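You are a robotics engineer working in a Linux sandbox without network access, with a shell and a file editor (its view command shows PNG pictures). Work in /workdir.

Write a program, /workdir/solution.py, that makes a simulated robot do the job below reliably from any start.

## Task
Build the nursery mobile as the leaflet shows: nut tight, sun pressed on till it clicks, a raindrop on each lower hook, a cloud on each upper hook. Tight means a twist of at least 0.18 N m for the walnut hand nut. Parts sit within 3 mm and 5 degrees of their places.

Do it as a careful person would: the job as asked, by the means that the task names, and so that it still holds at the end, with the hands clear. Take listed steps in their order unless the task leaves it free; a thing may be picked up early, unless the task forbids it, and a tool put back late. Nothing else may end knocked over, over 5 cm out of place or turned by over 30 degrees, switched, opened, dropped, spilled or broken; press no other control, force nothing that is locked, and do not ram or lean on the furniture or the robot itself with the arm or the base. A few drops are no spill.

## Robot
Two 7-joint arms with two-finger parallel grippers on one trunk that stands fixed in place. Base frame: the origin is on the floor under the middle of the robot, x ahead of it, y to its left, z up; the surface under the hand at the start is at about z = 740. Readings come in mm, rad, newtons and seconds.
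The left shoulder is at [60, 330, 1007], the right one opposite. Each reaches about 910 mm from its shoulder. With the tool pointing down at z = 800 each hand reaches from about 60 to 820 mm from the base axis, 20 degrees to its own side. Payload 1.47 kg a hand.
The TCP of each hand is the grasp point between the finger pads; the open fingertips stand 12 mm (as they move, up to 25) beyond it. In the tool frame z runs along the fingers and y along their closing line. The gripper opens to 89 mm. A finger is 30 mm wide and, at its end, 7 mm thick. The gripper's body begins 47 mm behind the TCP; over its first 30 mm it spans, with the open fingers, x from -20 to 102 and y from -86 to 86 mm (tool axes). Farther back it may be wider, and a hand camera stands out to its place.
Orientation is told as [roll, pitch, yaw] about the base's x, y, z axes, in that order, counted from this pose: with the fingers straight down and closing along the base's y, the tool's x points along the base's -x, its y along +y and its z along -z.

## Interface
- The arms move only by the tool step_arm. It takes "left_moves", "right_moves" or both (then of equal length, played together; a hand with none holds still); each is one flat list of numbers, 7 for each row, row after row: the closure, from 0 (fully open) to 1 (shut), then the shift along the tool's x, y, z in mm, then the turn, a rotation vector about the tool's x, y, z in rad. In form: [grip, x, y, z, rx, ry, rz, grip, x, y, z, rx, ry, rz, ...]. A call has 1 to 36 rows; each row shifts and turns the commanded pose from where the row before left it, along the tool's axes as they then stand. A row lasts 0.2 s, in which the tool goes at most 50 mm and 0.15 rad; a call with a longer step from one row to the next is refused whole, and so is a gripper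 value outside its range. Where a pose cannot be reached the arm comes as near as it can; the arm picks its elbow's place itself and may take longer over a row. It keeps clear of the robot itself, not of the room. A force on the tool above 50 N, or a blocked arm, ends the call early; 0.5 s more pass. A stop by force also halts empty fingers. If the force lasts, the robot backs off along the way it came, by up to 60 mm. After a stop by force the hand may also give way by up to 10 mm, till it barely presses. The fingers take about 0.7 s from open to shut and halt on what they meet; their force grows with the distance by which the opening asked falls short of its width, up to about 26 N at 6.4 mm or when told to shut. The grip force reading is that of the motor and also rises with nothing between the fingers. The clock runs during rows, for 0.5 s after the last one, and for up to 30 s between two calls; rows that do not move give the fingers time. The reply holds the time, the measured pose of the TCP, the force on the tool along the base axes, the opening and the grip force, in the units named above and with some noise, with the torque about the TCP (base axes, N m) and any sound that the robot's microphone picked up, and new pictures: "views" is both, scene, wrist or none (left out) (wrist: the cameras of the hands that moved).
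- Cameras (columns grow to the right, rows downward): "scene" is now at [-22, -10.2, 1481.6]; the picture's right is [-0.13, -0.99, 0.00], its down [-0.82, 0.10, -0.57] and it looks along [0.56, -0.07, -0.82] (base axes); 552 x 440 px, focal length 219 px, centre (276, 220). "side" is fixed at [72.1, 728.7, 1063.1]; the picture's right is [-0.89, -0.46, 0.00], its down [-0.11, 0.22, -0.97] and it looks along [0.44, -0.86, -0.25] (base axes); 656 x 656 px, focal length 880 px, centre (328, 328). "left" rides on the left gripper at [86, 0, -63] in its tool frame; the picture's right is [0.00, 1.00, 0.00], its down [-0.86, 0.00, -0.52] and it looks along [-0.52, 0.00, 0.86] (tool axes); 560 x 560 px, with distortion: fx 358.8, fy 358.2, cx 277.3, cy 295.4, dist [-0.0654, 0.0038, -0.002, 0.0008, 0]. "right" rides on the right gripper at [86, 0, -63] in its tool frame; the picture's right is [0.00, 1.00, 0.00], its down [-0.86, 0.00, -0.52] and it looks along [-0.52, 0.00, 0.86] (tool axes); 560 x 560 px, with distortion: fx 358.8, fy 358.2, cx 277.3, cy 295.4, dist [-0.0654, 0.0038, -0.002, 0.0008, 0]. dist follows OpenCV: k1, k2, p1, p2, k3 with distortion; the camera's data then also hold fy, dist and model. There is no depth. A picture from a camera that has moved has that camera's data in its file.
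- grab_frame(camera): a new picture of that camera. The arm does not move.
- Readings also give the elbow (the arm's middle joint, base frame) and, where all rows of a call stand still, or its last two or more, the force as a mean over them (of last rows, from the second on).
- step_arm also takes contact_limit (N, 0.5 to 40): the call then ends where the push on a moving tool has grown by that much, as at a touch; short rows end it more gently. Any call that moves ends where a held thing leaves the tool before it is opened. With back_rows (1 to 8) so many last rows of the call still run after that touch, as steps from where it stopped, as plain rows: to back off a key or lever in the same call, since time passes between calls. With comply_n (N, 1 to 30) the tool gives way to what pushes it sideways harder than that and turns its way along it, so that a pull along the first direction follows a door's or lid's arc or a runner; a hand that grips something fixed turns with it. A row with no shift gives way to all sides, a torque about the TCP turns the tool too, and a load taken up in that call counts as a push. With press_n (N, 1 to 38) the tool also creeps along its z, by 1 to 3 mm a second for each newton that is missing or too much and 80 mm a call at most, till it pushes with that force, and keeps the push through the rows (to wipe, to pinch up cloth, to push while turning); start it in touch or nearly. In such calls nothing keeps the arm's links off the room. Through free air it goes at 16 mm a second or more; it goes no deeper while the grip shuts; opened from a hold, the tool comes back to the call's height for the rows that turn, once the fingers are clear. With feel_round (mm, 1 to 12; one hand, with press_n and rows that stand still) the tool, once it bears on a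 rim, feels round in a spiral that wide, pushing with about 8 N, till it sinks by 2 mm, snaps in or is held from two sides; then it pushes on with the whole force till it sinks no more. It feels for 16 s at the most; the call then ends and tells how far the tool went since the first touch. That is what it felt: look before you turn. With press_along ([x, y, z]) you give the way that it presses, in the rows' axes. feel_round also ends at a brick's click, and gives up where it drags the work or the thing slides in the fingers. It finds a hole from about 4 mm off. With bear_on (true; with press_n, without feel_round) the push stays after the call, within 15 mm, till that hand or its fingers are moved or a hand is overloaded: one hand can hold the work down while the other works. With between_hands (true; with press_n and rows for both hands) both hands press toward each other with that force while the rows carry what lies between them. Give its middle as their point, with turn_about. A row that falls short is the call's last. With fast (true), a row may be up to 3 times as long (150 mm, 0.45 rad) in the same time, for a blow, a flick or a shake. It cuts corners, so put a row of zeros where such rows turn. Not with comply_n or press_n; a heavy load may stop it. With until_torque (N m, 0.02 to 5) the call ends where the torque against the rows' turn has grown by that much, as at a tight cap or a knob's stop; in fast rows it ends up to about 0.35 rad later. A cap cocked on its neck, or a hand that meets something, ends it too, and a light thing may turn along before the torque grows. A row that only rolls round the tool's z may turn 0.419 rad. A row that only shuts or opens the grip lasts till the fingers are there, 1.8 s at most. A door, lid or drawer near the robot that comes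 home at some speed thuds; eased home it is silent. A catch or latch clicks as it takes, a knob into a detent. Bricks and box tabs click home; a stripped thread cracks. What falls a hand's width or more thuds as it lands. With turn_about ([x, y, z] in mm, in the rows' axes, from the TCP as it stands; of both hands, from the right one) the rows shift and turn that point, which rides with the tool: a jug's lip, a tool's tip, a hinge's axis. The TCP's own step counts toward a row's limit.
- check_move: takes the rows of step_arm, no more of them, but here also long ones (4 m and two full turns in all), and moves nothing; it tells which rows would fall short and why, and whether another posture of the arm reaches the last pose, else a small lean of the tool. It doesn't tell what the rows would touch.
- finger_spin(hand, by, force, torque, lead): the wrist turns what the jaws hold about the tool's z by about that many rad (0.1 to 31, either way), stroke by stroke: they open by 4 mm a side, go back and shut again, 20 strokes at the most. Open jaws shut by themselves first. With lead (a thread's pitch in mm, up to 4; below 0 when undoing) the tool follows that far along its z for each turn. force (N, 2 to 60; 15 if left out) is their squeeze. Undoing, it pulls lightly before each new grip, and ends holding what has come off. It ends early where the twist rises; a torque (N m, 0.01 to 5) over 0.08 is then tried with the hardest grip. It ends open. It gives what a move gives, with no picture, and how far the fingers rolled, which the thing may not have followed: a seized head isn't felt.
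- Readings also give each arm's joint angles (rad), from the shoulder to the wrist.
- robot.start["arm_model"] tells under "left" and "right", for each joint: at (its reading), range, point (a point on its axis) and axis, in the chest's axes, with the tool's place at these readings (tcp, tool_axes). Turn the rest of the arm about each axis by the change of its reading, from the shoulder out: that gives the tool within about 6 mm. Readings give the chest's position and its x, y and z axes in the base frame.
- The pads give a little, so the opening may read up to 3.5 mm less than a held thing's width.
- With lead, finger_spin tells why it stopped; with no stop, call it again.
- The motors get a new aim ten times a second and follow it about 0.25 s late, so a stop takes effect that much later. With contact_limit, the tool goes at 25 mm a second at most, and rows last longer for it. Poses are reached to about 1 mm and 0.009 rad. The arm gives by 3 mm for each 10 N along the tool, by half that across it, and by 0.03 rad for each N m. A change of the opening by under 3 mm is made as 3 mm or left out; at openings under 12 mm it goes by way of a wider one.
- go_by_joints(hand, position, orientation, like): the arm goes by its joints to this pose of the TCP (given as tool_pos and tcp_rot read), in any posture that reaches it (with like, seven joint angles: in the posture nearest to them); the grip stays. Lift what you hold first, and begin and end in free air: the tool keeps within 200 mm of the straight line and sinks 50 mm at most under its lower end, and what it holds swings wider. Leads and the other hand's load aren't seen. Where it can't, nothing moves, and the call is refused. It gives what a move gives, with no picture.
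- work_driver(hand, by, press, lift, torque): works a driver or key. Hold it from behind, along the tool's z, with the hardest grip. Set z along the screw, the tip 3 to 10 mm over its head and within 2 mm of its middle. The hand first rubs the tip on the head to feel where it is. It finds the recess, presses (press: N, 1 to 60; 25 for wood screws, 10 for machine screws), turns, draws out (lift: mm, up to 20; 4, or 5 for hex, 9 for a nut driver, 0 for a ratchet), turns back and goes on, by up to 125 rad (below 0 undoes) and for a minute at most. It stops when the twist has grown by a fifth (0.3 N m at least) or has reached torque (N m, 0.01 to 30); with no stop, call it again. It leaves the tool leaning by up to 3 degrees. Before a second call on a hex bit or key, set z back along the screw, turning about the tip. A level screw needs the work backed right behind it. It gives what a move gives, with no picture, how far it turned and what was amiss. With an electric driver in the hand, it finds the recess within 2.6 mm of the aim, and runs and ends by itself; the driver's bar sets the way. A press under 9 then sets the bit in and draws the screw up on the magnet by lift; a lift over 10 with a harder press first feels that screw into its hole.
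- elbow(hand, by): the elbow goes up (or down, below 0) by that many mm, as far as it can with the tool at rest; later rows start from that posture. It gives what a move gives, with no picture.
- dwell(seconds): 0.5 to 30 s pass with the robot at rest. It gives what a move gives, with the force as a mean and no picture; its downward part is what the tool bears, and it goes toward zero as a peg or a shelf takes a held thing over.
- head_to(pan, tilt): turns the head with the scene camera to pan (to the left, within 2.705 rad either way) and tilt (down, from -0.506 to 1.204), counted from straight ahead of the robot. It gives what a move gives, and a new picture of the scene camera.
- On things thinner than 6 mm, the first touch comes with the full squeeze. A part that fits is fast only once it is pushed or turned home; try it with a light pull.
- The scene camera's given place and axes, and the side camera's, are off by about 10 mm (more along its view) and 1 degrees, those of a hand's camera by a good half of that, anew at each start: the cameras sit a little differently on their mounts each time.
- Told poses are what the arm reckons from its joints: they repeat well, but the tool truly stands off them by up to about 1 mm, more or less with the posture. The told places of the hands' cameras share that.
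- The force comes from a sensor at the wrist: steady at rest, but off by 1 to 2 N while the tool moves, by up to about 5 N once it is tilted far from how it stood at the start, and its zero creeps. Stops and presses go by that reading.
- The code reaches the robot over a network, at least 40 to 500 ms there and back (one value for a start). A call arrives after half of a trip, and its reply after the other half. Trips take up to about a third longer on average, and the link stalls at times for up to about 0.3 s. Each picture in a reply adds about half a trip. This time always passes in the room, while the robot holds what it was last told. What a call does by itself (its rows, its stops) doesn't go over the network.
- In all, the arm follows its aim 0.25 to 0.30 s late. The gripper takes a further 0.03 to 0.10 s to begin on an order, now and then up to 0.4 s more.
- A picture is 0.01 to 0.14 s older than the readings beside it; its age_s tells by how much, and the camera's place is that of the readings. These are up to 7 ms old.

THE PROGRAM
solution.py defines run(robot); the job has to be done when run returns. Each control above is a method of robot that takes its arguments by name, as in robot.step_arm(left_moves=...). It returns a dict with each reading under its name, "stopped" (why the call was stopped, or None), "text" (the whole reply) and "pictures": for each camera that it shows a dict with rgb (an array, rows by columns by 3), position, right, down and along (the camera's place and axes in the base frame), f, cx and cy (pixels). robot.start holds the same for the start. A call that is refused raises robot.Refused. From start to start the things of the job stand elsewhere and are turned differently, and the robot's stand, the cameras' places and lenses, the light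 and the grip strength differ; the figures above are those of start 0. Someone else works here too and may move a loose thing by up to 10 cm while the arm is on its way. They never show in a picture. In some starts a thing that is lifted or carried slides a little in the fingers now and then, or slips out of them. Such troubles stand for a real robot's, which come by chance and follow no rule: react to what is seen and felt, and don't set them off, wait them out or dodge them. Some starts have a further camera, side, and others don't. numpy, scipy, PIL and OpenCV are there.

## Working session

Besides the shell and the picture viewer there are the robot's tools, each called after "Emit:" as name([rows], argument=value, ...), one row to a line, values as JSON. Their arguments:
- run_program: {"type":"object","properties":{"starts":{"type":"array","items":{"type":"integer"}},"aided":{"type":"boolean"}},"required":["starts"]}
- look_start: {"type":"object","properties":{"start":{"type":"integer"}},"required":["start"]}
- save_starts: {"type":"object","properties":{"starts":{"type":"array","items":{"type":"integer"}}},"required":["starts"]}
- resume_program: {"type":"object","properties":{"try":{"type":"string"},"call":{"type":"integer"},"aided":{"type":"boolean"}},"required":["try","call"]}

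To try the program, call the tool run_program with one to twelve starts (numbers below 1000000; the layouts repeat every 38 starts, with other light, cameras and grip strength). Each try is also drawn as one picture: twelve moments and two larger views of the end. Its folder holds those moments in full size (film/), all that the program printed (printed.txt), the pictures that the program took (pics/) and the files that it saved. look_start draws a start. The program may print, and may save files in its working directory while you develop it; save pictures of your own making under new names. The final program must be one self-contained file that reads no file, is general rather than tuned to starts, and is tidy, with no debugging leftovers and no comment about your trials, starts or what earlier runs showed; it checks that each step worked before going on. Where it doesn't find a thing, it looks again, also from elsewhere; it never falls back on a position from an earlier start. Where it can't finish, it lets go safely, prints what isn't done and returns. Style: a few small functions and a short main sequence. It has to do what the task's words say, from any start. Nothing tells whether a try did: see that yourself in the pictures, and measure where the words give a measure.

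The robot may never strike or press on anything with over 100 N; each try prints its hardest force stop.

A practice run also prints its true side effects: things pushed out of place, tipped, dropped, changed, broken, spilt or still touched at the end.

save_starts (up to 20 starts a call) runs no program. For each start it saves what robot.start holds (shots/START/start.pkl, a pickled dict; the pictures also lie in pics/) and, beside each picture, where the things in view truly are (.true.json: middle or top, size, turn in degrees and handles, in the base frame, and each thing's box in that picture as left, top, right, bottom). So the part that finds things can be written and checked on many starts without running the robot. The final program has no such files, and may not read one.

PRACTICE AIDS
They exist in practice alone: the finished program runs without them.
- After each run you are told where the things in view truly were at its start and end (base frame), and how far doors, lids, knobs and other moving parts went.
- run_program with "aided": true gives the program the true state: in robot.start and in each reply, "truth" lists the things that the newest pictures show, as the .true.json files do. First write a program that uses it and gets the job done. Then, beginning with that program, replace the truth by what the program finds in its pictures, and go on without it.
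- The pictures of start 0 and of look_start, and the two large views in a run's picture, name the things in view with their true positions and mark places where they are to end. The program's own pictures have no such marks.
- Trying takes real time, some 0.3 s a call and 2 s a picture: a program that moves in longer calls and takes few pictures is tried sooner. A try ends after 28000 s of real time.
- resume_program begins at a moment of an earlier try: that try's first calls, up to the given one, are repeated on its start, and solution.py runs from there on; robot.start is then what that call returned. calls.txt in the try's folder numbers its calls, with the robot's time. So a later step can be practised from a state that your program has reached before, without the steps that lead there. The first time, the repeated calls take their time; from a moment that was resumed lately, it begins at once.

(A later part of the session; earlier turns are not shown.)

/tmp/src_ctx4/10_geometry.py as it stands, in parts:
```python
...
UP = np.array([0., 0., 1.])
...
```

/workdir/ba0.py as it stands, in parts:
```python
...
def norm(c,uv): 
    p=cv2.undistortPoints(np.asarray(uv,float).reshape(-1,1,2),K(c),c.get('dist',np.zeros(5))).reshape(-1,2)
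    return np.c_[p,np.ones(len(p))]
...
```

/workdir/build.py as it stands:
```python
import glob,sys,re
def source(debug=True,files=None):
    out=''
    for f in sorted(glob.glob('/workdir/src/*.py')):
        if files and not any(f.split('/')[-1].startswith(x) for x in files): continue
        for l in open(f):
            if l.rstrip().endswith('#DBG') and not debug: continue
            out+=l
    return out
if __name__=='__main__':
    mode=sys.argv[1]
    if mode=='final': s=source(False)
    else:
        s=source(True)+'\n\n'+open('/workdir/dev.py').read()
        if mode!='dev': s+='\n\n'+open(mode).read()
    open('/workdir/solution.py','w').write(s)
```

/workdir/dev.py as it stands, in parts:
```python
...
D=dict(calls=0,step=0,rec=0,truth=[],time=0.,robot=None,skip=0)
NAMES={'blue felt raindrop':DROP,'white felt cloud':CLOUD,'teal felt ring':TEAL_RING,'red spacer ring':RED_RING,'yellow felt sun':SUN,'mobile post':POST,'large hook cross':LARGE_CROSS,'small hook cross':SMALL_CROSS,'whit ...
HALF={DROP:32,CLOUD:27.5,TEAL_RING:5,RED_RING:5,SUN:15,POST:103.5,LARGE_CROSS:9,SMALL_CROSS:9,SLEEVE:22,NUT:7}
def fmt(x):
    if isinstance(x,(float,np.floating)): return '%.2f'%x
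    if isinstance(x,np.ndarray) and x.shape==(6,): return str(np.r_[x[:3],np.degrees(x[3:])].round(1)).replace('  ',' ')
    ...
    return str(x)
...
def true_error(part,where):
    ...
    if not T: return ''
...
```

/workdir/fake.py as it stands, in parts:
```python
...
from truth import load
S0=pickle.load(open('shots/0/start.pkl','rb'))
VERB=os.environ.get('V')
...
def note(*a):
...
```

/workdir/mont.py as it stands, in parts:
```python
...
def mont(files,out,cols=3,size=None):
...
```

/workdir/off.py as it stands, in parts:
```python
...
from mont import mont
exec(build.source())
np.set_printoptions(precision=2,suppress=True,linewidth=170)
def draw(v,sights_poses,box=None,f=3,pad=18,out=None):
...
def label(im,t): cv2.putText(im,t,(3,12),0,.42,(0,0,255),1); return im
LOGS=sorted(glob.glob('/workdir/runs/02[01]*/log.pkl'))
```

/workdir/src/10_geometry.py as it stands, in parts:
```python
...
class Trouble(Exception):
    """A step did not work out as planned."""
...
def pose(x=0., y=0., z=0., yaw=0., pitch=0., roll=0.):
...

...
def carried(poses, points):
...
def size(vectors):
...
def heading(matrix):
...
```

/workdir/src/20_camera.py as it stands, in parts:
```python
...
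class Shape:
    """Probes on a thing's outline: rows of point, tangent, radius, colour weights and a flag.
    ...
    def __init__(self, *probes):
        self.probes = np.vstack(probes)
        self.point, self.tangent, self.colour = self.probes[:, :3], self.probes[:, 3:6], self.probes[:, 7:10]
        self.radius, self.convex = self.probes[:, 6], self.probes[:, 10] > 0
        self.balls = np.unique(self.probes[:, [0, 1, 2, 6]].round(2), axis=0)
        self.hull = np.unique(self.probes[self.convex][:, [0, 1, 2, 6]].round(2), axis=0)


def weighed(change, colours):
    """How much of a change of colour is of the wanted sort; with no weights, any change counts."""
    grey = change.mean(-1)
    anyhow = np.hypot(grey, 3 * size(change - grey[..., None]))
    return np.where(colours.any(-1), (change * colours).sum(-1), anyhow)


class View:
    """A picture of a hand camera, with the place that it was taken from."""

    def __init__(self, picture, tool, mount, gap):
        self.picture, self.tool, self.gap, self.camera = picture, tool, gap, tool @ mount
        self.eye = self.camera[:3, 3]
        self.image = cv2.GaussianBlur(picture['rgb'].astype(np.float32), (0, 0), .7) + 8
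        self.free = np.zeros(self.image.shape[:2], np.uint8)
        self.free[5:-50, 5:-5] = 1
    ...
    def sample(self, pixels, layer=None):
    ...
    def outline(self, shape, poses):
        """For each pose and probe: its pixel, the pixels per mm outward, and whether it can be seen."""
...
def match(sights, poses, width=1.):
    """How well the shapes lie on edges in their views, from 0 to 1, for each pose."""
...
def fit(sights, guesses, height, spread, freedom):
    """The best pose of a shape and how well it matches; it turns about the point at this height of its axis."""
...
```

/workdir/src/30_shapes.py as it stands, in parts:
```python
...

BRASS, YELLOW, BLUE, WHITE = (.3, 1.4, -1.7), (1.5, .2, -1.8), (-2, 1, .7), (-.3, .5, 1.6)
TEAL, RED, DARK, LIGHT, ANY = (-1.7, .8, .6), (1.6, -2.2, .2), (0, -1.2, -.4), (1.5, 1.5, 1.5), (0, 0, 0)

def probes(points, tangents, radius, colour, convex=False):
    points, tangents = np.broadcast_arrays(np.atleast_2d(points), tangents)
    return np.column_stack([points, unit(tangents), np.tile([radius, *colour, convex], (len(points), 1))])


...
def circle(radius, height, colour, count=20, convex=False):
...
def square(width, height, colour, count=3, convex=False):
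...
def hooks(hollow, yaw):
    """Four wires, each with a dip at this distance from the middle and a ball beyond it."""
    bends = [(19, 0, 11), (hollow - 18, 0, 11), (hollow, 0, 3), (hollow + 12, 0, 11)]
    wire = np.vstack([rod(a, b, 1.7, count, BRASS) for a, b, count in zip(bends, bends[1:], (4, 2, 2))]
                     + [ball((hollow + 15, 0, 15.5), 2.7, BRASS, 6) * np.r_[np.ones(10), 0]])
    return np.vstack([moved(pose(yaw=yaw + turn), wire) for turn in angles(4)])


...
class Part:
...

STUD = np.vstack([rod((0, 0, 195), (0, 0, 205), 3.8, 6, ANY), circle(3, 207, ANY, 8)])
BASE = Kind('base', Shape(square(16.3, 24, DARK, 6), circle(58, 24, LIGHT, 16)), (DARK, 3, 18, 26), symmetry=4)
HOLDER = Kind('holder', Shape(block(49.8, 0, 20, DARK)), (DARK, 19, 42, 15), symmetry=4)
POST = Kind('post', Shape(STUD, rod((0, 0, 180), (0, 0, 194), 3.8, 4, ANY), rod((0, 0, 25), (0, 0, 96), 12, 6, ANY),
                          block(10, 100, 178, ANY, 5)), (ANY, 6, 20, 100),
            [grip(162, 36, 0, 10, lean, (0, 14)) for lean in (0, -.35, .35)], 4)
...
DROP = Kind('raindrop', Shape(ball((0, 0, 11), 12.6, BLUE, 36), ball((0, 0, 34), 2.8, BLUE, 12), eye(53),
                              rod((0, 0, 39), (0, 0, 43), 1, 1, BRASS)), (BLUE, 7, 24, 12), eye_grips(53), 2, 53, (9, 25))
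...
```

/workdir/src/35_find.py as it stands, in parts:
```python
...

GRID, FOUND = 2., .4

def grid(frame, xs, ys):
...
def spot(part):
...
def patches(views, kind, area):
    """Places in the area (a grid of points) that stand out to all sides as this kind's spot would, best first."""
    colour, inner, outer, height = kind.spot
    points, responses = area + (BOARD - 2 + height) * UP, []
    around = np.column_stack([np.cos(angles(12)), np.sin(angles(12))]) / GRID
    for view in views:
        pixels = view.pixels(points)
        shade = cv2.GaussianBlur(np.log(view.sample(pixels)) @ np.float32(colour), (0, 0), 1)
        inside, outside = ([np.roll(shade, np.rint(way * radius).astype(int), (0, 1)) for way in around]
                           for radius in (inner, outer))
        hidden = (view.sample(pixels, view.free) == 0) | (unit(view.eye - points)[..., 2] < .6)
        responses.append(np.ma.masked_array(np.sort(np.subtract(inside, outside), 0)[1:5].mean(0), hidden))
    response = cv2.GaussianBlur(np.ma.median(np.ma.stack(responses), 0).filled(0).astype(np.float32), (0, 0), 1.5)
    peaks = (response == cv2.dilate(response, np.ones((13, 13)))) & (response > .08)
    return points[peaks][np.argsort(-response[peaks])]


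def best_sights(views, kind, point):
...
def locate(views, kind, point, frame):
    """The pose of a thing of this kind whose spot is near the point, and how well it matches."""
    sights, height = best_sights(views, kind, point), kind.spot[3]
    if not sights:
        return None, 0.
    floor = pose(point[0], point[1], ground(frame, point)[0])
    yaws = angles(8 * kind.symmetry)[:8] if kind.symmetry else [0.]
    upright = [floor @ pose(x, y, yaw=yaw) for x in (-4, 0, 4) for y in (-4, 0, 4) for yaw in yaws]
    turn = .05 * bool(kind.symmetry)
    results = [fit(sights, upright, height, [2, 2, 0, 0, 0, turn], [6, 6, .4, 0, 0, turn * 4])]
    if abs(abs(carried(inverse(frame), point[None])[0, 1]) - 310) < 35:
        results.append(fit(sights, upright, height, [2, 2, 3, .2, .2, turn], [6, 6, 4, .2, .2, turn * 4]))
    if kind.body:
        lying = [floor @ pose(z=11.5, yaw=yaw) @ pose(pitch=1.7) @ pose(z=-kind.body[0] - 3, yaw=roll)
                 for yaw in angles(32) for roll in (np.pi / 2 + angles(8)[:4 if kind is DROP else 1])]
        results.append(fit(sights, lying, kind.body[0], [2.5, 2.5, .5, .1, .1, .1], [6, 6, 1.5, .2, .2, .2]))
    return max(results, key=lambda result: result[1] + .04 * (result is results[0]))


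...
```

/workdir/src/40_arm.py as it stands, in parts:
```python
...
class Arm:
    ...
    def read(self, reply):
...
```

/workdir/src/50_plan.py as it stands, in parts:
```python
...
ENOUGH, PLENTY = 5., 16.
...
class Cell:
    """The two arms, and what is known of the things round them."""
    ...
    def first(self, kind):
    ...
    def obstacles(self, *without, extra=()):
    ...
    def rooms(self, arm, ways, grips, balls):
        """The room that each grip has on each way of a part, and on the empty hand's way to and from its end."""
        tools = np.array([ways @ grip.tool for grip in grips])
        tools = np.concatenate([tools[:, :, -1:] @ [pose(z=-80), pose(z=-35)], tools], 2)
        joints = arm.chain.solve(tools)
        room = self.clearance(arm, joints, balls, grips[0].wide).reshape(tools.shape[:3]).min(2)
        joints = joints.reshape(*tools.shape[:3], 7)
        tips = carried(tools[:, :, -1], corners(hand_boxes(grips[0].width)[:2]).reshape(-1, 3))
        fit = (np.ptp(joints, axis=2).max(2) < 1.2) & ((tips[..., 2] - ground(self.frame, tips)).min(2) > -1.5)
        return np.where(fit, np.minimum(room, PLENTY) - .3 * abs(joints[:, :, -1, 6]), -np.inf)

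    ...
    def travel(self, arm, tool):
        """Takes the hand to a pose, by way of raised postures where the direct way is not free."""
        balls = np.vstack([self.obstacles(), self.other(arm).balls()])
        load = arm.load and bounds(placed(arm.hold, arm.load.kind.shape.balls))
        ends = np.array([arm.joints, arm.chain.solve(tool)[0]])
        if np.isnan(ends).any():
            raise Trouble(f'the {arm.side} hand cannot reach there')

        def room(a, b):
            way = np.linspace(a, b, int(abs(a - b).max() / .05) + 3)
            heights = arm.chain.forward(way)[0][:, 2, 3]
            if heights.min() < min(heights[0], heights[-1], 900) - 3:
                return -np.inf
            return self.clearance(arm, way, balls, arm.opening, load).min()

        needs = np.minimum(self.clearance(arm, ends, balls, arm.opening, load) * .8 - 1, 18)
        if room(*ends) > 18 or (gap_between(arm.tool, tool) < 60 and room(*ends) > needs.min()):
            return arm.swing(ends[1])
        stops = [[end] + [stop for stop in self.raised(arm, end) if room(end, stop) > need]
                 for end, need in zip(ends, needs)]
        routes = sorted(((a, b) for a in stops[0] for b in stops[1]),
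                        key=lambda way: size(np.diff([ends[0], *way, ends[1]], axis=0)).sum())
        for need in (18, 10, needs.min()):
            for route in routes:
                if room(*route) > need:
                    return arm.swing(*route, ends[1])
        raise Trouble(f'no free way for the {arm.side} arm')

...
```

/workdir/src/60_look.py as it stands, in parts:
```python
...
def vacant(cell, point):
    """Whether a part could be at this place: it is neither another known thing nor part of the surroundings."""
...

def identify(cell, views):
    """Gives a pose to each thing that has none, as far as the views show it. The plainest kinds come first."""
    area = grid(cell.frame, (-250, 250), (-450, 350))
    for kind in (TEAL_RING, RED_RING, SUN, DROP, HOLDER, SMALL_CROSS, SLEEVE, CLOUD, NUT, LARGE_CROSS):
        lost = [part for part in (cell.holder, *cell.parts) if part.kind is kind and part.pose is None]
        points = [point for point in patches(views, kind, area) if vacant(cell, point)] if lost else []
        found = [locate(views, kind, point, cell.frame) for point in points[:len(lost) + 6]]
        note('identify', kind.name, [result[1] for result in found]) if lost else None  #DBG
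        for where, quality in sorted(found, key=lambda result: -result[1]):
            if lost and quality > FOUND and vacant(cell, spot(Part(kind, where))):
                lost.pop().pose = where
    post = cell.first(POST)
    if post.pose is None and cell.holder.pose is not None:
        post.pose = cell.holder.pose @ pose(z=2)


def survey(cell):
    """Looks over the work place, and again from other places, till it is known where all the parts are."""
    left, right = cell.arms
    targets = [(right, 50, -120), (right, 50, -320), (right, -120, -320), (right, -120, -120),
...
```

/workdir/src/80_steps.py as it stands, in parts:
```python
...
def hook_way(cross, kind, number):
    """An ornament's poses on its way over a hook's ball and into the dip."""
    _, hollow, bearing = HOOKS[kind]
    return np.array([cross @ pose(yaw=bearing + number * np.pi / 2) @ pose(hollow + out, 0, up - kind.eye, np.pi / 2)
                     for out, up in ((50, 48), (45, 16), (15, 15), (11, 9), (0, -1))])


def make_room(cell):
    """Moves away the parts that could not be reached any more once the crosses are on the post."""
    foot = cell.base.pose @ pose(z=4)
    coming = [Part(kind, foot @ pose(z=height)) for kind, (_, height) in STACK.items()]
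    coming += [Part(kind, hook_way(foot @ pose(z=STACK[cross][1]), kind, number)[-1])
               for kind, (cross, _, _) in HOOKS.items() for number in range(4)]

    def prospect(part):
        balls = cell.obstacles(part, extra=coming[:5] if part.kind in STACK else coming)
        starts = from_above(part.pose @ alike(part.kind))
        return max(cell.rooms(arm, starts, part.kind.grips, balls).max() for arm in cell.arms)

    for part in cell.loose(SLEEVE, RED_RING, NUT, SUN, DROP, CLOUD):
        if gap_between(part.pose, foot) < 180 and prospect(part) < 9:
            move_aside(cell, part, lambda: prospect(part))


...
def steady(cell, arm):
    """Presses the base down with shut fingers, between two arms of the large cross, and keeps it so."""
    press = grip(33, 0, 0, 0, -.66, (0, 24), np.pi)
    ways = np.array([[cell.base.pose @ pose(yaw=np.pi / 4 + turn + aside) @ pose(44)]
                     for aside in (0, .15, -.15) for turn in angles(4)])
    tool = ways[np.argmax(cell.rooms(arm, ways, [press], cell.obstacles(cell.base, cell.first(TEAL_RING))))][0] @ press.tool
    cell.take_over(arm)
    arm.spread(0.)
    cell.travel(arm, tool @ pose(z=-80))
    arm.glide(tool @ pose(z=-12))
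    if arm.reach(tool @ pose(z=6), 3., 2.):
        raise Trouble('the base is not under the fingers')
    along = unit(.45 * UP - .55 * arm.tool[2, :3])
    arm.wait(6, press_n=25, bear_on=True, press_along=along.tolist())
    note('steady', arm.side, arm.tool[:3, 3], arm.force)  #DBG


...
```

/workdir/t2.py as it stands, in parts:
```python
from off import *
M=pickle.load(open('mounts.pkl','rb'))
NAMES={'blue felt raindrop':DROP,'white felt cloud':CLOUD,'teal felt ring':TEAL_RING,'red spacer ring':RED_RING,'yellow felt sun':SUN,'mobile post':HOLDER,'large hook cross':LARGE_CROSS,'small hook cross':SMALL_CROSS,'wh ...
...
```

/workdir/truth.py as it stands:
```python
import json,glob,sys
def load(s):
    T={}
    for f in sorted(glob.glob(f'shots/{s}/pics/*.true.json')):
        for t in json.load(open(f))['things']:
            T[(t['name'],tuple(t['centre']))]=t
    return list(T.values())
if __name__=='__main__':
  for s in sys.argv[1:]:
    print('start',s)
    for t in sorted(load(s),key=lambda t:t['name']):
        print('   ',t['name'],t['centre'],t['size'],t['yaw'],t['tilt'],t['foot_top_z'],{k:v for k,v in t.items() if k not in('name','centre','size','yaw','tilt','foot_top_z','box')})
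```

```bash
cd /workdir && python - <<'E'
p='/workdir/src/80_steps.py'; s=open(p).read()
s=s.replace("""        balls = cell.obstacles(part, extra=coming[:5] if part.kind in STACK else coming)
""","""        turn = min(cell.parts.index(part), len(STACK))
        balls = cell.obstacles(part, *cell.parts[:turn], extra=coming[:turn] if part.kind in STACK else coming)
""").replace("prospect(part) < 9","prospect(part) < ENOUGH + 2")
open(p,'w').write(s)
p='/workdir/src/50_plan.py'; s=open(p).read()
s=s.replace("""        return np.where(fit, np.minimum(room, PLENTY) - .3 * abs(joints[:, :, -1, 6]), -np.inf)""","""        strain = .3 * abs(joints[:, :, -1, 6]) + abs(tools[:, :, -1, 1, 3] - arm.rest[1, 3]) / 400
        return np.where(fit, np.minimum(room, PLENTY) - strain, -np.inf)""")
s=s.replace("""        raise Trouble(f'no free way""","""        note('no way', ends, needs, [len(stop) for stop in stops], [room(*route) for route in routes[:8]])  #DBG
        raise Trouble(f'no free way""")
open(p,'w').write(s)
E
V=1 python fake.py 0 | grep -v "seen\|shut\|tap"
```

```text
=== find_base
=== survey
=== make_room
aside nut [ 405. -108. 747.] 15.23 [277.9 -93.7 747. ]
pick nut right [ 405. -108. 747.] worth 15.23 grip 0
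aside cloud [ 478. -104. 747.] 15.10 [ 275. -213.6 747. ]
pick cloud right [ 478. -104. 747.] worth 15.10 grip 0
=== stack post
pick post left [578. 99. 749.] worth 14.78 grip 0
=== stack teal ring
pick teal ring left [566. 240. 747.] worth 5.69 grip 0
=== make_room
=== stack large cross
pick large cross left [385. 184. 747.] worth 14.99 grip 0
=== stack sleeve
pick sleeve left [340. 24. 747.] worth 6.15 grip 0
=== stack small cross
pick small cross right [ 530. -210. 747.] worth 14.81 grip 0
=== stack red ring
pick red ring left [282. 45. 747.] worth 14.95 grip 0
=== stack nut
pick nut right [277.9 -93.7 747. ] worth 15.02 grip 0
=== tighten
steady left [499.8 30. 794.2] [0 0 0]
spin [460.  -8. 957.5] rose to the torque []
=== stack sun
pick sun right [ 587. -121. 747.] worth 12.10 grip 0
=== press_sun
sun top [460.  -8. 997.4] 1005.40
pressed True [460.  -8. 997.4] [0 0 0]
=== hang raindrop 0
pick raindrop right [ 468.2 -328.  753.6] worth 14.88 grip body
pick raindrop left [ 300.  0. 1010.] worth 14.57 grip 0
=== hang raindrop 1
pick raindrop right [ 341. -345. 740.] worth 14.48 grip 0
=== hang raindrop 3
aside raindrop [ 445. -245. 747.] 5.66 None
pick raindrop right [ 445. -245. 747.] worth 3.66 grip 1
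=== hang raindrop 2
pick raindrop left [348. -89. 747.] worth 14.35 grip 0
=== hang cloud 3
pick cloud right [ 380. -257. 747.] worth 14.56 grip 0
=== hang cloud 2
pick cloud right [ 356. -166. 747.] worth 14.78 grip 1
=== hang cloud 0
pick cloud right [ 275. -213.6 747. ] worth 14.32 grip 3
=== hang cloud 1
pick cloud right [329. -21. 747.] worth 6.84 grip 8
=== END
0 calls 355 picks 19 low [3.66, 5.69, 6.15, 6.84] 47s []
```

```bash
cd /workdir && sed -i 's/((50, 48), (45, 16), (15, 15), (11, 9), (0, -1))/((39, 32), (37, 15), (15, 15), (11, 9), (0, -1))/' src/80_steps.py && cat > t5.py <<'E'
from off import *
exec(open('dev.py').read())
M=pickle.load(open('mounts.pkl','rb'))
S0=pickle.load(open('shots/0/start.pkl','rb'))
class Rb: start=S0
def note(*a):
    if a[0]=='identify' and not V: return
    print(' '.join(fmt(x) for x in a))
V=len(sys.argv)>3
for f in LOGS[int(sys.argv[1]):int(sys.argv[2])]:
    L=pickle.load(open(f,'rb')); t0=time.time(); D['truth']=L['truth']
    vs=lambda c:[View(l['pic'],l['tool'],M[f,l['side']],l['gap']) for l in L['log'] if c(l)]
    views=vs(lambda l:l['tag']=='cal' and l['gap']>80)
    found=[locate(views,BASE,p,pose(*p)) for p in patches(views,BASE,grid(np.eye(4),(300,720),(-200,260)))[:8]]
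    B,q=max(found,key=lambda r:r[1]); print(f[14:25],'base',B[:2,3]-L['base'],np.degrees(heading(B)),np.sort([r[1] for r in found])[::-1][:3])
    cell=Cell(Rb); cell.frame=cell.base.pose=pose(*L['base'],747,-.024)
    identify(cell,vs(lambda l:l['tag']=='survey'))
    for p in cell.parts:
        e='LOST' if p.pose is None else true_error(p,p.pose)
        if e=='LOST' or V or max(abs(float(x)) for x in e.split('[')[1].split(']')[0].split())>2.6 or abs(float(e.split('yaw')[1].split()[0]))>4: print('   ',p.kind.name,e)
    print('   time %.0f'%(time.time()-t0))
E
python t5.py 0 2 v
```

```text
020_start19 base [ 79.35 160.2 ] 75.96508570099027 [0.37 0.36 0.3 ]Traceback (most recent call last):
  File "/workdir/t5.py", line 17, in <module>
    identify(cell,vs(lambda l:l['tag']=='survey'))
    ~~~~~~~~^^^^^^^^^^^^^^^^^^^^^^^^^^^^^^^^^^^^^^
  File "<string>", line 885, in identify
NameError: name 'note' is not defined. Did you mean: 'None'?
```

```bash
cd /workdir && wc -l src/* && python - <<'E'
s=open('off.py').read()
s=s.replace("exec(build.source())","exec(build.source()+open('/workdir/dev.py').read())\nQUIET=[]\ndef note(*a):\n    if a[0] not in QUIET: print(' '.join(fmt(x) for x in a))\ndef unpack(v):\n    pic=dict(v['pic'],rgb=cv2.imdecode(v['pic']['png'],1)); return View(pic,v['tool'],v['mount'],v['gap'])\nM=pickle.load(open('/workdir/mounts.pkl','rb'))\nS0=pickle.load(open('/workdir/shots/0/start.pkl','rb'))\nclass Rb: start=S0")
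open('off.py','w').write(s)
E
cat > t5.py <<'E'
from off import *
V=len(sys.argv)>3
if not V: QUIET.append('identify')
for f in LOGS[int(sys.argv[1]):int(sys.argv[2])]:
    L=pickle.load(open(f,'rb')); t0=time.time(); D['truth']=L['truth']
    vs=lambda c:[View(l['pic'],l['tool'],M[f,l['side']],l['gap']) for l in L['log'] if c(l)]
    print(f[14:25])
    cell=Cell(Rb); cell.frame=cell.base.pose=pose(*L['base'],747,-.024)
    identify(cell,vs(lambda l:l['tag']=='survey'))
    for p in cell.parts:
        e='LOST' if p.pose is None else true_error(p,p.pose)
        if e=='LOST' or V or max(abs(float(x)) for x in e.split('[')[1].split(']')[0].split())>2.6 or abs(float(e.split('yaw')[1].split()[0]))>4: print('   ',p.kind.name,e)
    print('   time %.0f'%(time.time()-t0))
E
cat > t6.py <<'E'
from off import *
ims=[]
for f in LOGS:
    L=pickle.load(open(f,'rb'))
    views=[View(l['pic'],l['tool'],M[f,l['side']],l['gap']) for l in L['log'] if l['tag']=='cal' and l['gap']>80]
    P=patches(views,BASE,grid(np.eye(4),(300,720),(-200,260)))
    found=[locate(views,BASE,p,pose(*p)) for p in P[:8]]
    print(f[14:25],np.argmin(size(P[:,:2]-L['base'])),size(P[:,:2]-L['base']).min().round(),[(round(size(r[0][:2,3]-L['base'])),round(r[1],2)) for r in found if r[0] is not None])
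    for v in views: ims.append(draw(v,[(BASE.shape,pose(*L['base'],747,-.024))],out=300))
mont(ims,'v/a.png',6)
E
python t6.py
```

```text
  139 src/10_geometry.py
  147 src/20_camera.py
  155 src/30_shapes.py
   69 src/35_find.py
  122 src/40_arm.py
  196 src/50_plan.py
  132 src/60_look.py
  152 src/70_handle.py
  186 src/80_steps.py
 1298 total
020_start19 26 69.0 [(179, np.float64(0.37)), (208, np.float64(0.36)), (185, np.float64(0.24)), (216, np.float64(0.24)), (186, np.float64(0.2)), (151, np.float64(0.19)), (170, np.float64(0.3)), (214, np.float64(0.21))]
020_start37 0 2.0 [(3, np.float64(0.63)), (186, np.float64(0.34)), (121, np.float64(0.38)), (112, np.float64(0.39)), (258, np.float64(0.34)), (265, np.float64(0.45)), (169, np.float64(0.28)), (257, np.float64(0.27))]
021_start1/ 0 0.0 [(1, np.float64(0.62)), (224, np.float64(0.37)), (208, np.float64(0.25)), (318, np.float64(0.47)), (116, np.float64(0.41)), (190, np.float64(0.3)), (159, np.float64(0.27)), (267, np.float64(0.18))]
021_start12 0 0.0 [(0, np.float64(0.61)), (228, np.float64(0.37)), (101, np.float64(0.34)), (213, np.float64(0.25)), (212, np.float64(0.37)), (183, np.float64(0.32)), (162, np.float64(0.23)), (139, np.float64(0.27))]
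021_start20 0 2.0 [(2, np.float64(0.62)), (212, np.float64(0.35)), (109, np.float64(0.3)), (221, np.float64(0.34)), (163, np.float64(0.22)), (153, np.float64(0.16)), (305, np.float64(0.15)), (190, np.float64(0.2))]
021_start24 0 0.0 [(1, np.float64(0.62)), (234, np.float64(0.33)), (140, np.float64(0.44)), (199, np.float64(0.27)), (154, np.float64(0.32)), (183, np.float64(0.39)), (168, np.float64(0.14)), (336, np.float64(0.26))]
021_start31 0 3.0 [(2, np.float64(0.6)), (304, np.float64(0.28)), (340, np.float64(0.34)), (333, np.float64(0.31)), (314, np.float64(0.32)), (263, np.float64(0.24)), (182, np.float64(0.22)), (215, np.float64(0.3))]
021_start34 0 2.0 [(1, np.float64(0.6)), (123, np.float64(0.32)), (198, np.float64(0.15)), (208, np.float64(0.26)), (284, np.float64(0.33)), (271, np.float64(0.37)), (161, np.float64(0.2)), (184, np.float64(0.34))]
021_start4/ 0 2.0 [(2, np.float64(0.54)), (195, np.float64(0.14)), (173, np.float64(0.25)), (263, np.float64(0.21)), (270, np.float64(0.47)), (287, np.float64(0.27)), (317, np.float64(0.4)), (147, np.float64(0.18))]
```

View /workdir/v/a.png

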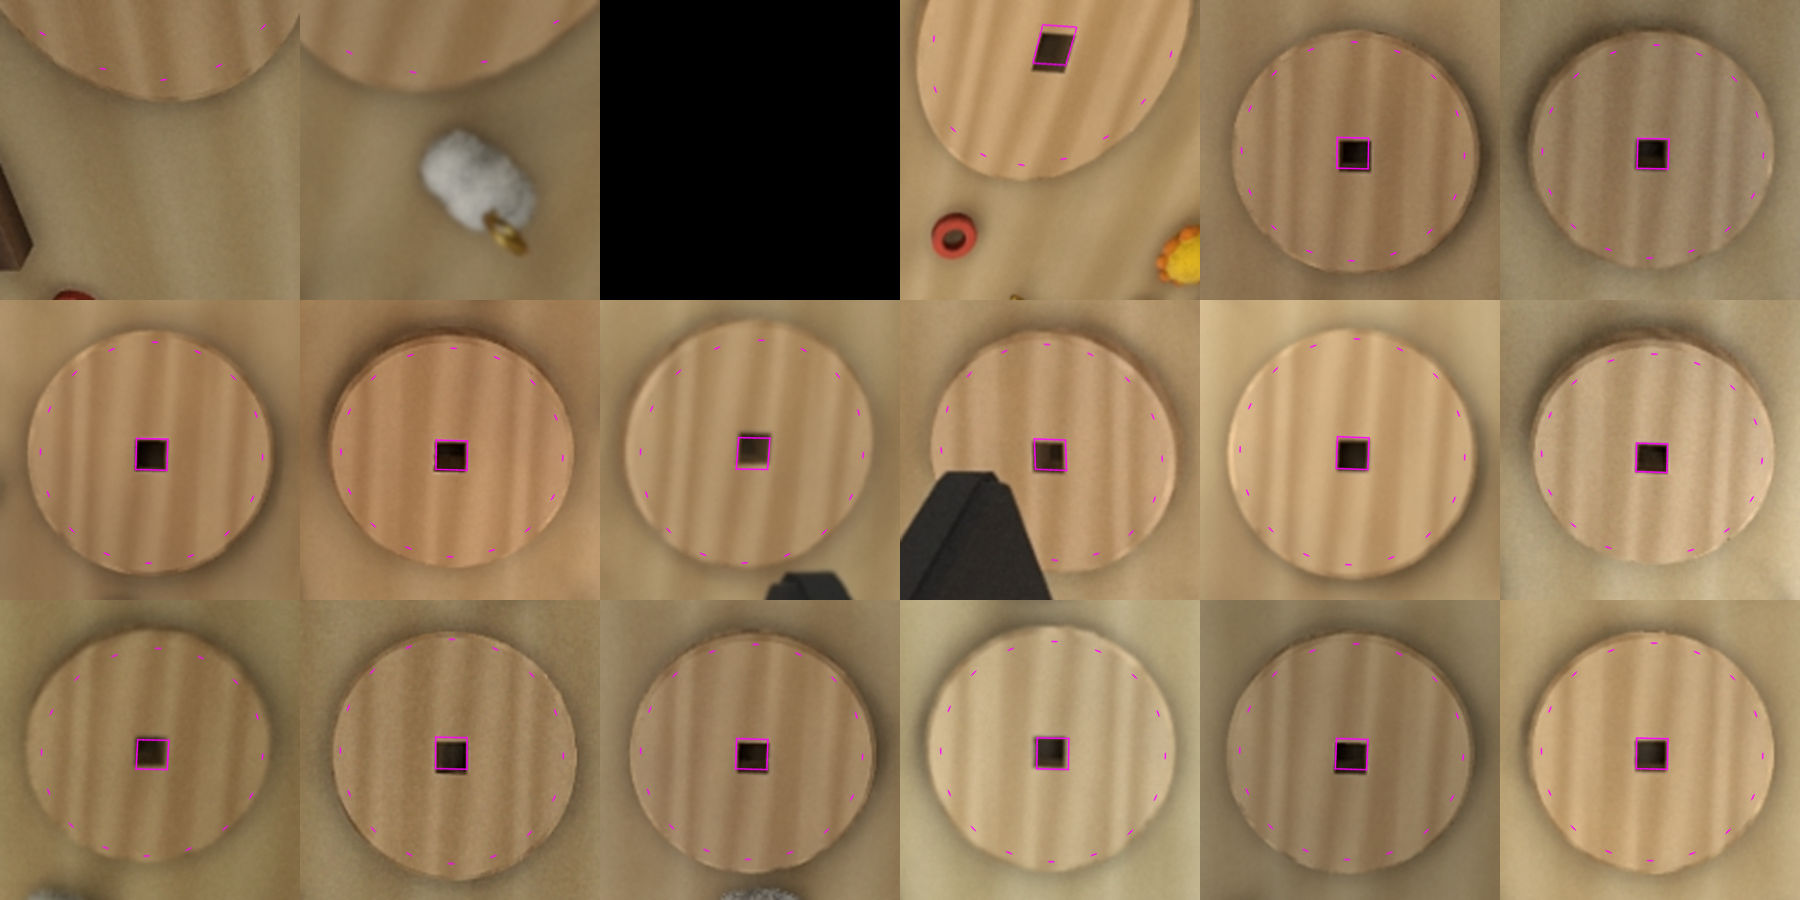

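```bash
cd /workdir && cat > t7.py <<'E'
from off import *
R=np.arange(61,68,.5); S=[]
for f in LOGS[2:]:
    L=pickle.load(open(f,'rb'))
    views=[View(l['pic'],l['tool'],M[f,l['side']],l['gap']) for l in L['log'] if l['tag']=='cal' and l['gap']>80]
    s=[]
    for v in views:
        T,q=fit([(v,Shape(square(16.3,24,DARK,6)))],pose(*L['base'],747,-.024),24,[1,1,0,0,0,0],[3,3,0,0,0,0])
        s.append([[match([(v,Shape(circle(r,22,c,24)))],T)[0] for r in R] for c in (LIGHT,(3,0,-1.5))])
    S+=s
print(R); print(np.mean(S,0)); print(np.min(S,0))
E
python t7.py; python t5.py 0 4
```

```text
[61.  61.5 62.  62.5 63.  63.5 64.  64.5 65.  65.5 66.  66.5 67.  67.5]
[[ 0.41  0.48  0.56  0.64  0.71  0.74  0.75  0.73  0.68  0.6   0.48  0.33  0.12 -0.12]
 [ 0.14  0.19  0.25  0.32  0.38  0.43  0.47  0.48  0.47  0.44  0.39  0.31  0.22  0.13]]
[[ 0.14  0.19  0.25  0.38  0.54  0.66  0.7   0.67  0.61  0.44  0.26  0.08 -0.13 -0.37]
 [ 0.07  0.1   0.15  0.19  0.25  0.3   0.34  0.37  0.36  0.34  0.3   0.25  0.14  0.03]]
020_start19
   time 23
020_start37
    cloud LOST
    cloud LOST
   time 21
021_start1/
   time 19
021_start12
   time 18
```

```bash
cd /workdir && sed -i 's/circle(58, 24, LIGHT, 16)/circle(64, 22, LIGHT, 24)/' src/30_shapes.py && sed -i 's/@ pose(44)\]/@ pose(47)]/' src/80_steps.py && python t5.py 4 9 && python build.py dev
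```

```text
021_start20
   time 17
021_start24
    teal ring LOST
    large cross LOST
    sleeve LOST
    cloud LOST
   time 11
021_start31
    cloud LOST
    raindrop TRUE e[ 1.5 0.7 -3.8] yaw -0 tilt 99/101
   time 16
021_start34
   time 15
021_start4/
    sleeve TRUE e[-2.8 -0.2 -0. ] yaw 0 tilt 0/0
    cloud LOST
    cloud TRUE e[1.3 1. 0.1] yaw 5 tilt 0/0
    raindrop TRUE e[ 1.8 0.6 -3.5] yaw -0 tilt 0/0
   time 15
```

```bash
cd /workdir && cat runs/021_start24/printed.txt | head; cat > t8.py <<'E'
from off import *
ims=[]
for f in LOGS:
    L=pickle.load(open(f,'rb')); D['truth']=L['truth']
    views=[View(l['pic'],l['tool'],M[f,l['side']],l['gap']) for l in L['log'] if l['tag']=='survey']
    B=pose(*L['base'],747,-.024); cell=Cell(Rb); cell.frame=cell.base.pose=B
    P=np.array([p for p in patches(views,CLOUD,grid(B,(-250,250),(-450,350))) if vacant(cell,p)]); out=[]
    for t in L['truth']:
        if t['name']!='white felt cloud': continue
        c=np.array(t['centre']); c[1]+=17*(t['tilt']>45); d=size(P[:,:2]-c[:2]); i=np.argmin(d)
        T,q=locate(views,CLOUD,P[i],B)
        out.append('#%d d%.0f q%.2f t%d'%(i,d[i],q,t['tilt']))
        if q<.55 or i>8:
            for v,_ in best_sights(views,CLOUD,P[i]): ims.append(label(draw(v,[(CLOUD.shape,T)],out=200),f[18:25]+' %.2f'%q))
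    print(f[14:25],len(views),out)
mont(ims,'v/a.png',9)
E
python t8.py
```

```text
trouble (-120, 60) no free way for the right arm
trouble (-100, 230) no free way for the right arm
trouble (80, 230) no free way for the right arm
trouble (50, 40) no free way for the right arm
survey 25.735270500183105
trouble teal felt ring [566. 389. 752.] no free way for the right arm
trouble teal felt ring [566. 389. 752.] no free way for the right arm
trouble large hook cross [385. 334. 756.] no free way for the right arm
trouble large hook cross [385. 334. 756.] no free way for the right arm
trouble blue felt raindrop [ 289. -205.  748.] no free way for the right arm
020_start19 8 ['#2 d5 q0.70 t0', '#7 d7 q0.55 t10', '#1 d9 q0.72 t90', '#0 d4 q0.60 t90']
020_start37 8 ['#5 d9 q0.34 t0', '#1 d6 q0.71 t103', '#6 d11 q0.51 t0', '#3 d12 q0.19 t0']
021_start1/ 8 ['#0 d10 q0.73 t15', '#2 d7 q0.79 t0', '#8 d6 q0.52 t0', '#1 d7 q0.75 t0']
021_start12 8 ['#2 d7 q0.75 t0', '#0 d5 q0.89 t103', '#3 d10 q0.66 t0', '#1 d7 q0.78 t0']
021_start20 8 ['#5 d6 q0.60 t0', '#1 d6 q0.75 t0', '#3 d10 q0.69 t0', '#0 d3 q0.76 t0']
021_start24 4 ['#5 d4 q0.71 t0', '#15 d3 q0.60 t0', '#2 d8 q0.79 t0', '#0 d1 q0.85 t90']
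021_start31 8 ['#35 d4 q0.56 t0', '#6 d12 q0.78 t0', '#2 d6 q0.72 t0', '#0 d10 q0.70 t0']
021_start34 8 ['#0 d4 q0.63 t0', '#1 d2 q0.81 t90', '#5 d4 q0.67 t0', '#3 d6 q0.61 t0']
021_start4/ 8 ['#2 d7 q0.47 t0', '#0 d5 q0.73 t0', '#30 d12 q0.71 t0', '#4 d10 q0.61 t0']
```

View /workdir/v/a.png

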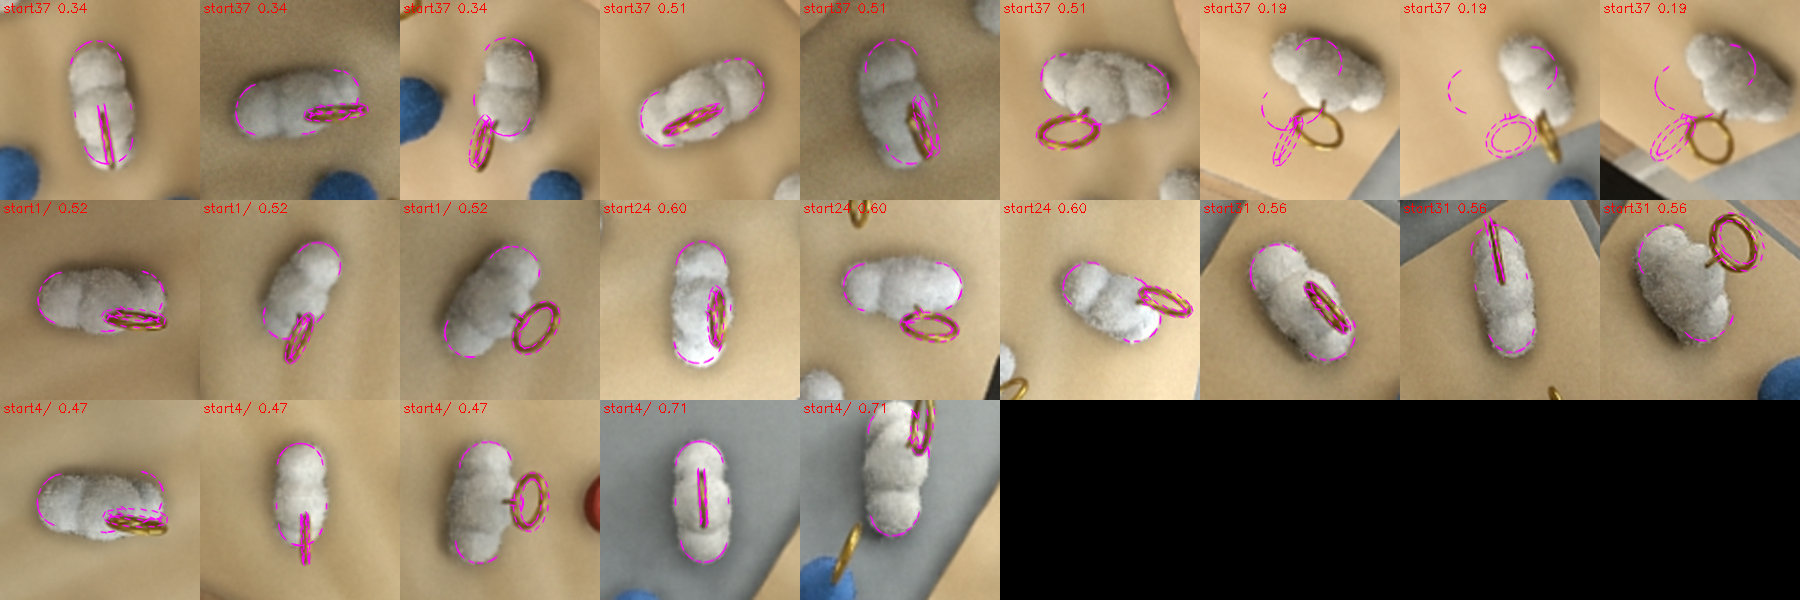

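```bash
cd /workdir && python - <<'E'
p='/workdir/src/20_camera.py'; s=open(p).read()
a=s.index('def weighed'); b=s.index('class View')
s=s[:a]+'''def weighed(change, colours):
    """How much of a change of colour is of the wanted sort. Two sets of weights are tried."""
    return np.maximum((change * colours[..., :3]).sum(-1), (change * colours[..., 3:]).sum(-1))


'''+s[b:]
s=s.replace("self.probes[:, 7:10]","self.probes[:, 7:13]").replace("self.probes[:, 10] > 0","self.probes[:, 13] > 0")
open(p,'w').write(s)
p='/workdir/src/30_shapes.py'; s=open(p).read()
a=s.index('BRASS, YELLOW'); b=s.index('def probes')
s=s[:a]+'''BRASS, YELLOW, BLUE, WHITE = (.3, 1.4, -1.7) * 2, (1.5, .2, -1.8) * 2, (-2, 1, .7) * 2, (-1.3, 0, 1.7, .6, .6, .4)
TEAL, RED, DARK, LIGHT = (-1.7, .8, .6) * 2, (1.6, -2.2, .2) * 2, (0, -1.2, -.4) * 2, (1.5, 1.5, 1.5) * 2
STEEL, BEECH = (-1.5, 0, 1.7, -.6, -.6, -.2), (2.5, -1.5, -1.8, 1.6, .6, .3)


'''+s[b:]
s=s.replace("np.r_[np.ones(10), 0]","np.r_[np.ones(13), 0]")
s=s.replace("3.8, 6, ANY), circle(3, 207, ANY, 8)","3.8, 6, STEEL), circle(3, 207, STEEL, 8)").replace("3.8, 4, ANY)","3.8, 4, STEEL)").replace("12, 6, ANY)","12, 6, BEECH)").replace("178, ANY, 5)), (ANY,","178, BEECH, 5)), (BEECH,")
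open(p,'w').write(s)
p='/workdir/src/80_steps.py'; s=open(p).read()
s=s.replace("178, ANY, 5","178, BEECH, 5"); open(p,'w').write(s)
p='/workdir/src/35_find.py'; s=open(p).read()
s=s.replace("""        shade = cv2.GaussianBlur(np.log(view.sample(pixels)) @ np.float32(colour), (0, 0), 1)
""","""        shade = cv2.GaussianBlur(np.log(view.sample(pixels)), (0, 0), 1)
""").replace("""        responses.append(np.ma.masked_array(np.sort(np.subtract(inside, outside), 0)[1:5].mean(0), hidden))""","""        contrast = (np.subtract(inside, outside) @ np.float32(colour).reshape(2, 3).T).max(-1)
        responses.append(np.ma.masked_array(np.sort(contrast, 0)[1:5].mean(0), hidden))""")
s=s.replace("for x in (-4, 0, 4) for y in (-4, 0, 4) for yaw in yaws]","for x in range(-10, 11, 5) for y in range(-10, 11, 5) for yaw in yaws]")
s=s.replace("""        lying = [floor @ pose(z=11.5, yaw=yaw) @ pose(pitch=1.7) @ pose(z=-kind.body[0] - 3, yaw=roll)
                 for yaw in angles(32) for roll in (np.pi / 2 + angles(8)[:4 if kind is DROP else 1])]""","""        lying = [floor @ pose(0, 0, 11.5, yaw) @ pose(y=aside, pitch=1.7) @ pose(z=-12, yaw=np.pi / 2 + roll)
                 for yaw in angles(32) for aside in (-7, 0, 7) for roll in angles(8)[:4 if kind is DROP else 1]]""").replace("fit(sights, lying, kind.body[0],","fit(sights, lying, 12,")
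open(p,'w').write(s)
p='/workdir/src/60_look.py'; s=open(p).read()
a=s.index("        points = [point for point in patches(views, kind, area)"); b=s.index("    post = cell.first(POST)\n    if post.pose is None")
s=s[:a]+'''        points = [point for point in patches(views, kind, area) if vacant(cell, point)] if lost else []
        doubtful = []
        for point in points[:12 + 5 * len(lost)]:
            if lost and vacant(cell, point):
                where, quality = locate(views, kind, point, cell.frame)
                note('identify', kind.name, quality, true_error(Part(kind), where) if quality else '')  #DBG
                if quality > SURE and vacant(cell, spot(Part(kind, where))):
                    lost.pop().pose = where
                elif quality > FOUND:
                    doubtful.append((where, quality))
        for where, _ in sorted(doubtful, key=lambda result: -result[1]):
            if lost and vacant(cell, spot(Part(kind, where))):
                lost.pop().pose = where
'''+s[b:]
open(p,'w').write(s)
s=open('/workdir/src/35_find.py').read().replace("GRID, FOUND = 2., .4","GRID, FOUND, SURE = 2., .4, .58"); open('/workdir/src/35_find.py','w').write(s)
E
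python t8.py; python t5.py 0 9 v > /tmp/t5.txt; grep -c . /tmp/t5.txt; python - <<'E'
import re,collections,numpy as np
T=collections.defaultdict(list);F=collections.defaultdict(list)
for l in open('/tmp/t5.txt'):
    m=re.match(r'identify (.*?) (-?[\d.]+) TRUE e\[(.*?)\]',l)
    if m:
        e=np.linalg.norm([float(x) for x in m[3].split()]); (T if e<8 else F)[m[1]].append(float(m[2]))
    elif 'LOST' in l or 'start' in l or 'time' in l: print(l.strip(),end=' | ')
print()
for k in T: print(k,sorted(T[k])[:6],np.median(T[k]),'false',sorted(F[k])[-5:])
E
```

```text
020_start19 8 ['#9 d4 q0.65 t0', '#15 d9 q0.56 t10', '#6 d11 q0.72 t90', '#7 d4 q0.61 t90']
020_start37 8 ['#15 d9 q0.42 t0', '#8 d8 q0.71 t103', '#18 d7 q0.49 t0', '#13 d9 q0.62 t0']
021_start1/ 8 ['#5 d10 q0.71 t15', '#7 d7 q0.74 t0', '#13 d4 q0.49 t0', '#6 d4 q0.70 t0']
021_start12 8 ['#7 d5 q0.70 t0', '#4 d5 q0.88 t103', '#12 d8 q0.53 t0', '#9 d7 q0.73 t0']
021_start20 8 ['#14 d5 q0.56 t0', '#9 d6 q0.70 t0', '#11 d2 q0.64 t0', '#5 d3 q0.71 t0']
021_start24 4 ['#7 d5 q0.66 t0', '#8 d3 q0.57 t0', '#5 d9 q0.78 t0', '#4 d2 q0.85 t90']
021_start31 8 ['#14 d6 q0.52 t0', '#12 d10 q0.78 t0', '#5 d6 q0.67 t0', '#7 d11 q0.66 t0']
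021_start34 8 ['#4 d4 q0.58 t0', '#5 d1 q0.80 t90', '#9 d4 q0.62 t0', '#8 d8 q0.59 t0']
021_start4/ 8 ['#10 d4 q0.44 t0', '#7 d3 q0.68 t0', '#17 d12 q0.71 t0', '#12 d10 q0.56 t0']
621
020_start19 | time 23 | 020_start37 | time 28 | 021_start1/ | time 23 | 021_start12 | time 23 | 021_start20 | time 22 | 021_start24 | teal ring LOST | large cross LOST | sleeve LOST | time 20 | 021_start31 | time 22 | 021_start34 | time 21 | 021_start4/ | time 25 | 
teal ring [0.78, 0.83, 0.84, 0.86, 0.9, 0.9] 0.88 false [0.31]
red ring [0.75, 0.78, 0.79, 0.83, 0.83, 0.88] 0.83 false []
sun [0.59, 0.7, 0.74, 0.76, 0.76, 0.77] 0.76 false []
raindrop [0.56, 0.63, 0.65, 0.65, 0.67, 0.68] 0.77 false [0.16, 0.16, 0.17, 0.18, 0.29]
small cross [0.65, 0.67, 0.7, 0.78, 0.8, 0.83] 0.8 false [0.18, 0.18, 0.18, 0.19, 0.2]
sleeve [0.5, 0.63, 0.74, 0.75, 0.77, 0.77] 0.76 false [0.34, 0.36, 0.39, 0.39, 0.39]
cloud [0.42, 0.44, 0.49, 0.49, 0.49, 0.49] 0.655 false [0.33, 0.33, 0.33, 0.38, 0.4]
nut [0.79, 0.82, 0.84, 0.85, 0.87, 0.88] 0.87 false []
large cross [0.78, 0.79, 0.79, 0.86, 0.86, 0.87] 0.86 false [0.15, 0.16, 0.17, 0.18, 0.18]
```

```bash
cd /workdir && cat > t9.py <<'E'
from off import *
data=[]
for f in LOGS:
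    L=pickle.load(open(f,'rb')); D['truth']=L['truth']
    views=[View(l['pic'],l['tool'],M[f,l['side']],l['gap']) for l in L['log'] if l['tag']=='survey']
    B=pose(*L['base'],747,-.024); cell=Cell(Rb); cell.frame=cell.base.pose=B
    P=np.array([p for p in patches(views,CLOUD,grid(B,(-250,250),(-450,350))) if vacant(cell,p)])[:26]
    C=np.array([t['centre'] for t in L['truth']]); 
    for p in P:
        j=np.argmin(size(C[:,:2]-p[:2])); near=size(C[j,:2]-p[:2])<30; true=near and 'cloud' in L['truth'][j]['name']
        if near and not true: continue
        T,q=locate(views,CLOUD,p,B)
        if T is None or (not true and q<.25): continue
        if true and size(carried(T,27.5*UP[None])[0]-C[j])>8: continue
        ch=[];sn=[]
        for v,sh in best_sights(views,CLOUD,p):
            spots,outward,seen=v.outline(sh,T[None]); w=np.maximum(1,1.8/size(outward)); d=np.where(sh.radius>0,np.minimum(sh.radius,w),w)
            i=v.sample(spots-outward*d[...,None]); o=v.sample(spots+outward*w[...,None]); ch.append(((i-o)/(i+o))[0]); sn.append(seen[0])
        data.append((true,np.array(ch),np.array(sn)))
pickle.dump(data,open('/tmp/cl.pkl','wb'))
E
python t9.py; cat > t10.py <<'E'
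from off import *
data=pickle.load(open('/tmp/cl.pkl','rb')); body=CLOUD.shape.convex
def sc(w,part):
    out=[]
    for t,ch,sn in data:
        col=CLOUD.shape.colour.copy(); col[body]=w
        v=np.tanh(4*weighed(ch,col))*sn; m=part
        out.append((t,v[:,m].sum()/(sn[:,m].sum()+4)))
    return np.sort([q for t,q in out if t])[:6],np.sort([q for t,q in out if not t])[-5:]
al=body|True
print('eye',*sc(WHITE,~body)); print('body',*sc(WHITE,body))
for w in (WHITE,(-2,0,2.3,.7,.7,.3),(-2.5,0,2.6,.5,.5,.5),(-2.5,0,2.6,.8,.8,.8),(-3,0,3,.4,.4,.4),(-3,0,3.5,.6,.6,.6),(-2,-1,3.3,.6,.6,.6)): print(w,*sc(w,al))
E
python t10.py
```

```text
eye [0.39 0.43 0.43 0.47 0.48 0.48] [0.02 0.05 0.06 0.15 0.26]
body [0.4  0.44 0.44 0.45 0.48 0.48] [0.35 0.4  0.43 0.44 0.45]
(-1.3, 0, 1.7, 0.6, 0.6, 0.4) [0.42 0.44 0.49 0.49 0.49 0.49] [0.28 0.33 0.33 0.33 0.4 ]
(-2, 0, 2.3, 0.7, 0.7, 0.3) [0.46 0.48 0.52 0.52 0.52 0.54] [0.31 0.36 0.36 0.37 0.47]
(-2.5, 0, 2.6, 0.5, 0.5, 0.5) [0.47 0.49 0.53 0.53 0.53 0.55] [0.31 0.36 0.36 0.37 0.49]
(-2.5, 0, 2.6, 0.8, 0.8, 0.8) [0.49 0.49 0.55 0.55 0.55 0.56] [0.34 0.38 0.4  0.41 0.55]
(-3, 0, 3, 0.4, 0.4, 0.4) [0.49 0.51 0.54 0.55 0.55 0.55] [0.3  0.35 0.36 0.37 0.48]
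(-3, 0, 3.5, 0.6, 0.6, 0.6) [0.51 0.52 0.58 0.58 0.58 0.59] [0.33 0.38 0.4  0.4  0.52]
(-2, -1, 3.3, 0.6, 0.6, 0.6) [0.49 0.5  0.55 0.55 0.55 0.57] [0.32 0.37 0.39 0.39 0.51]
```

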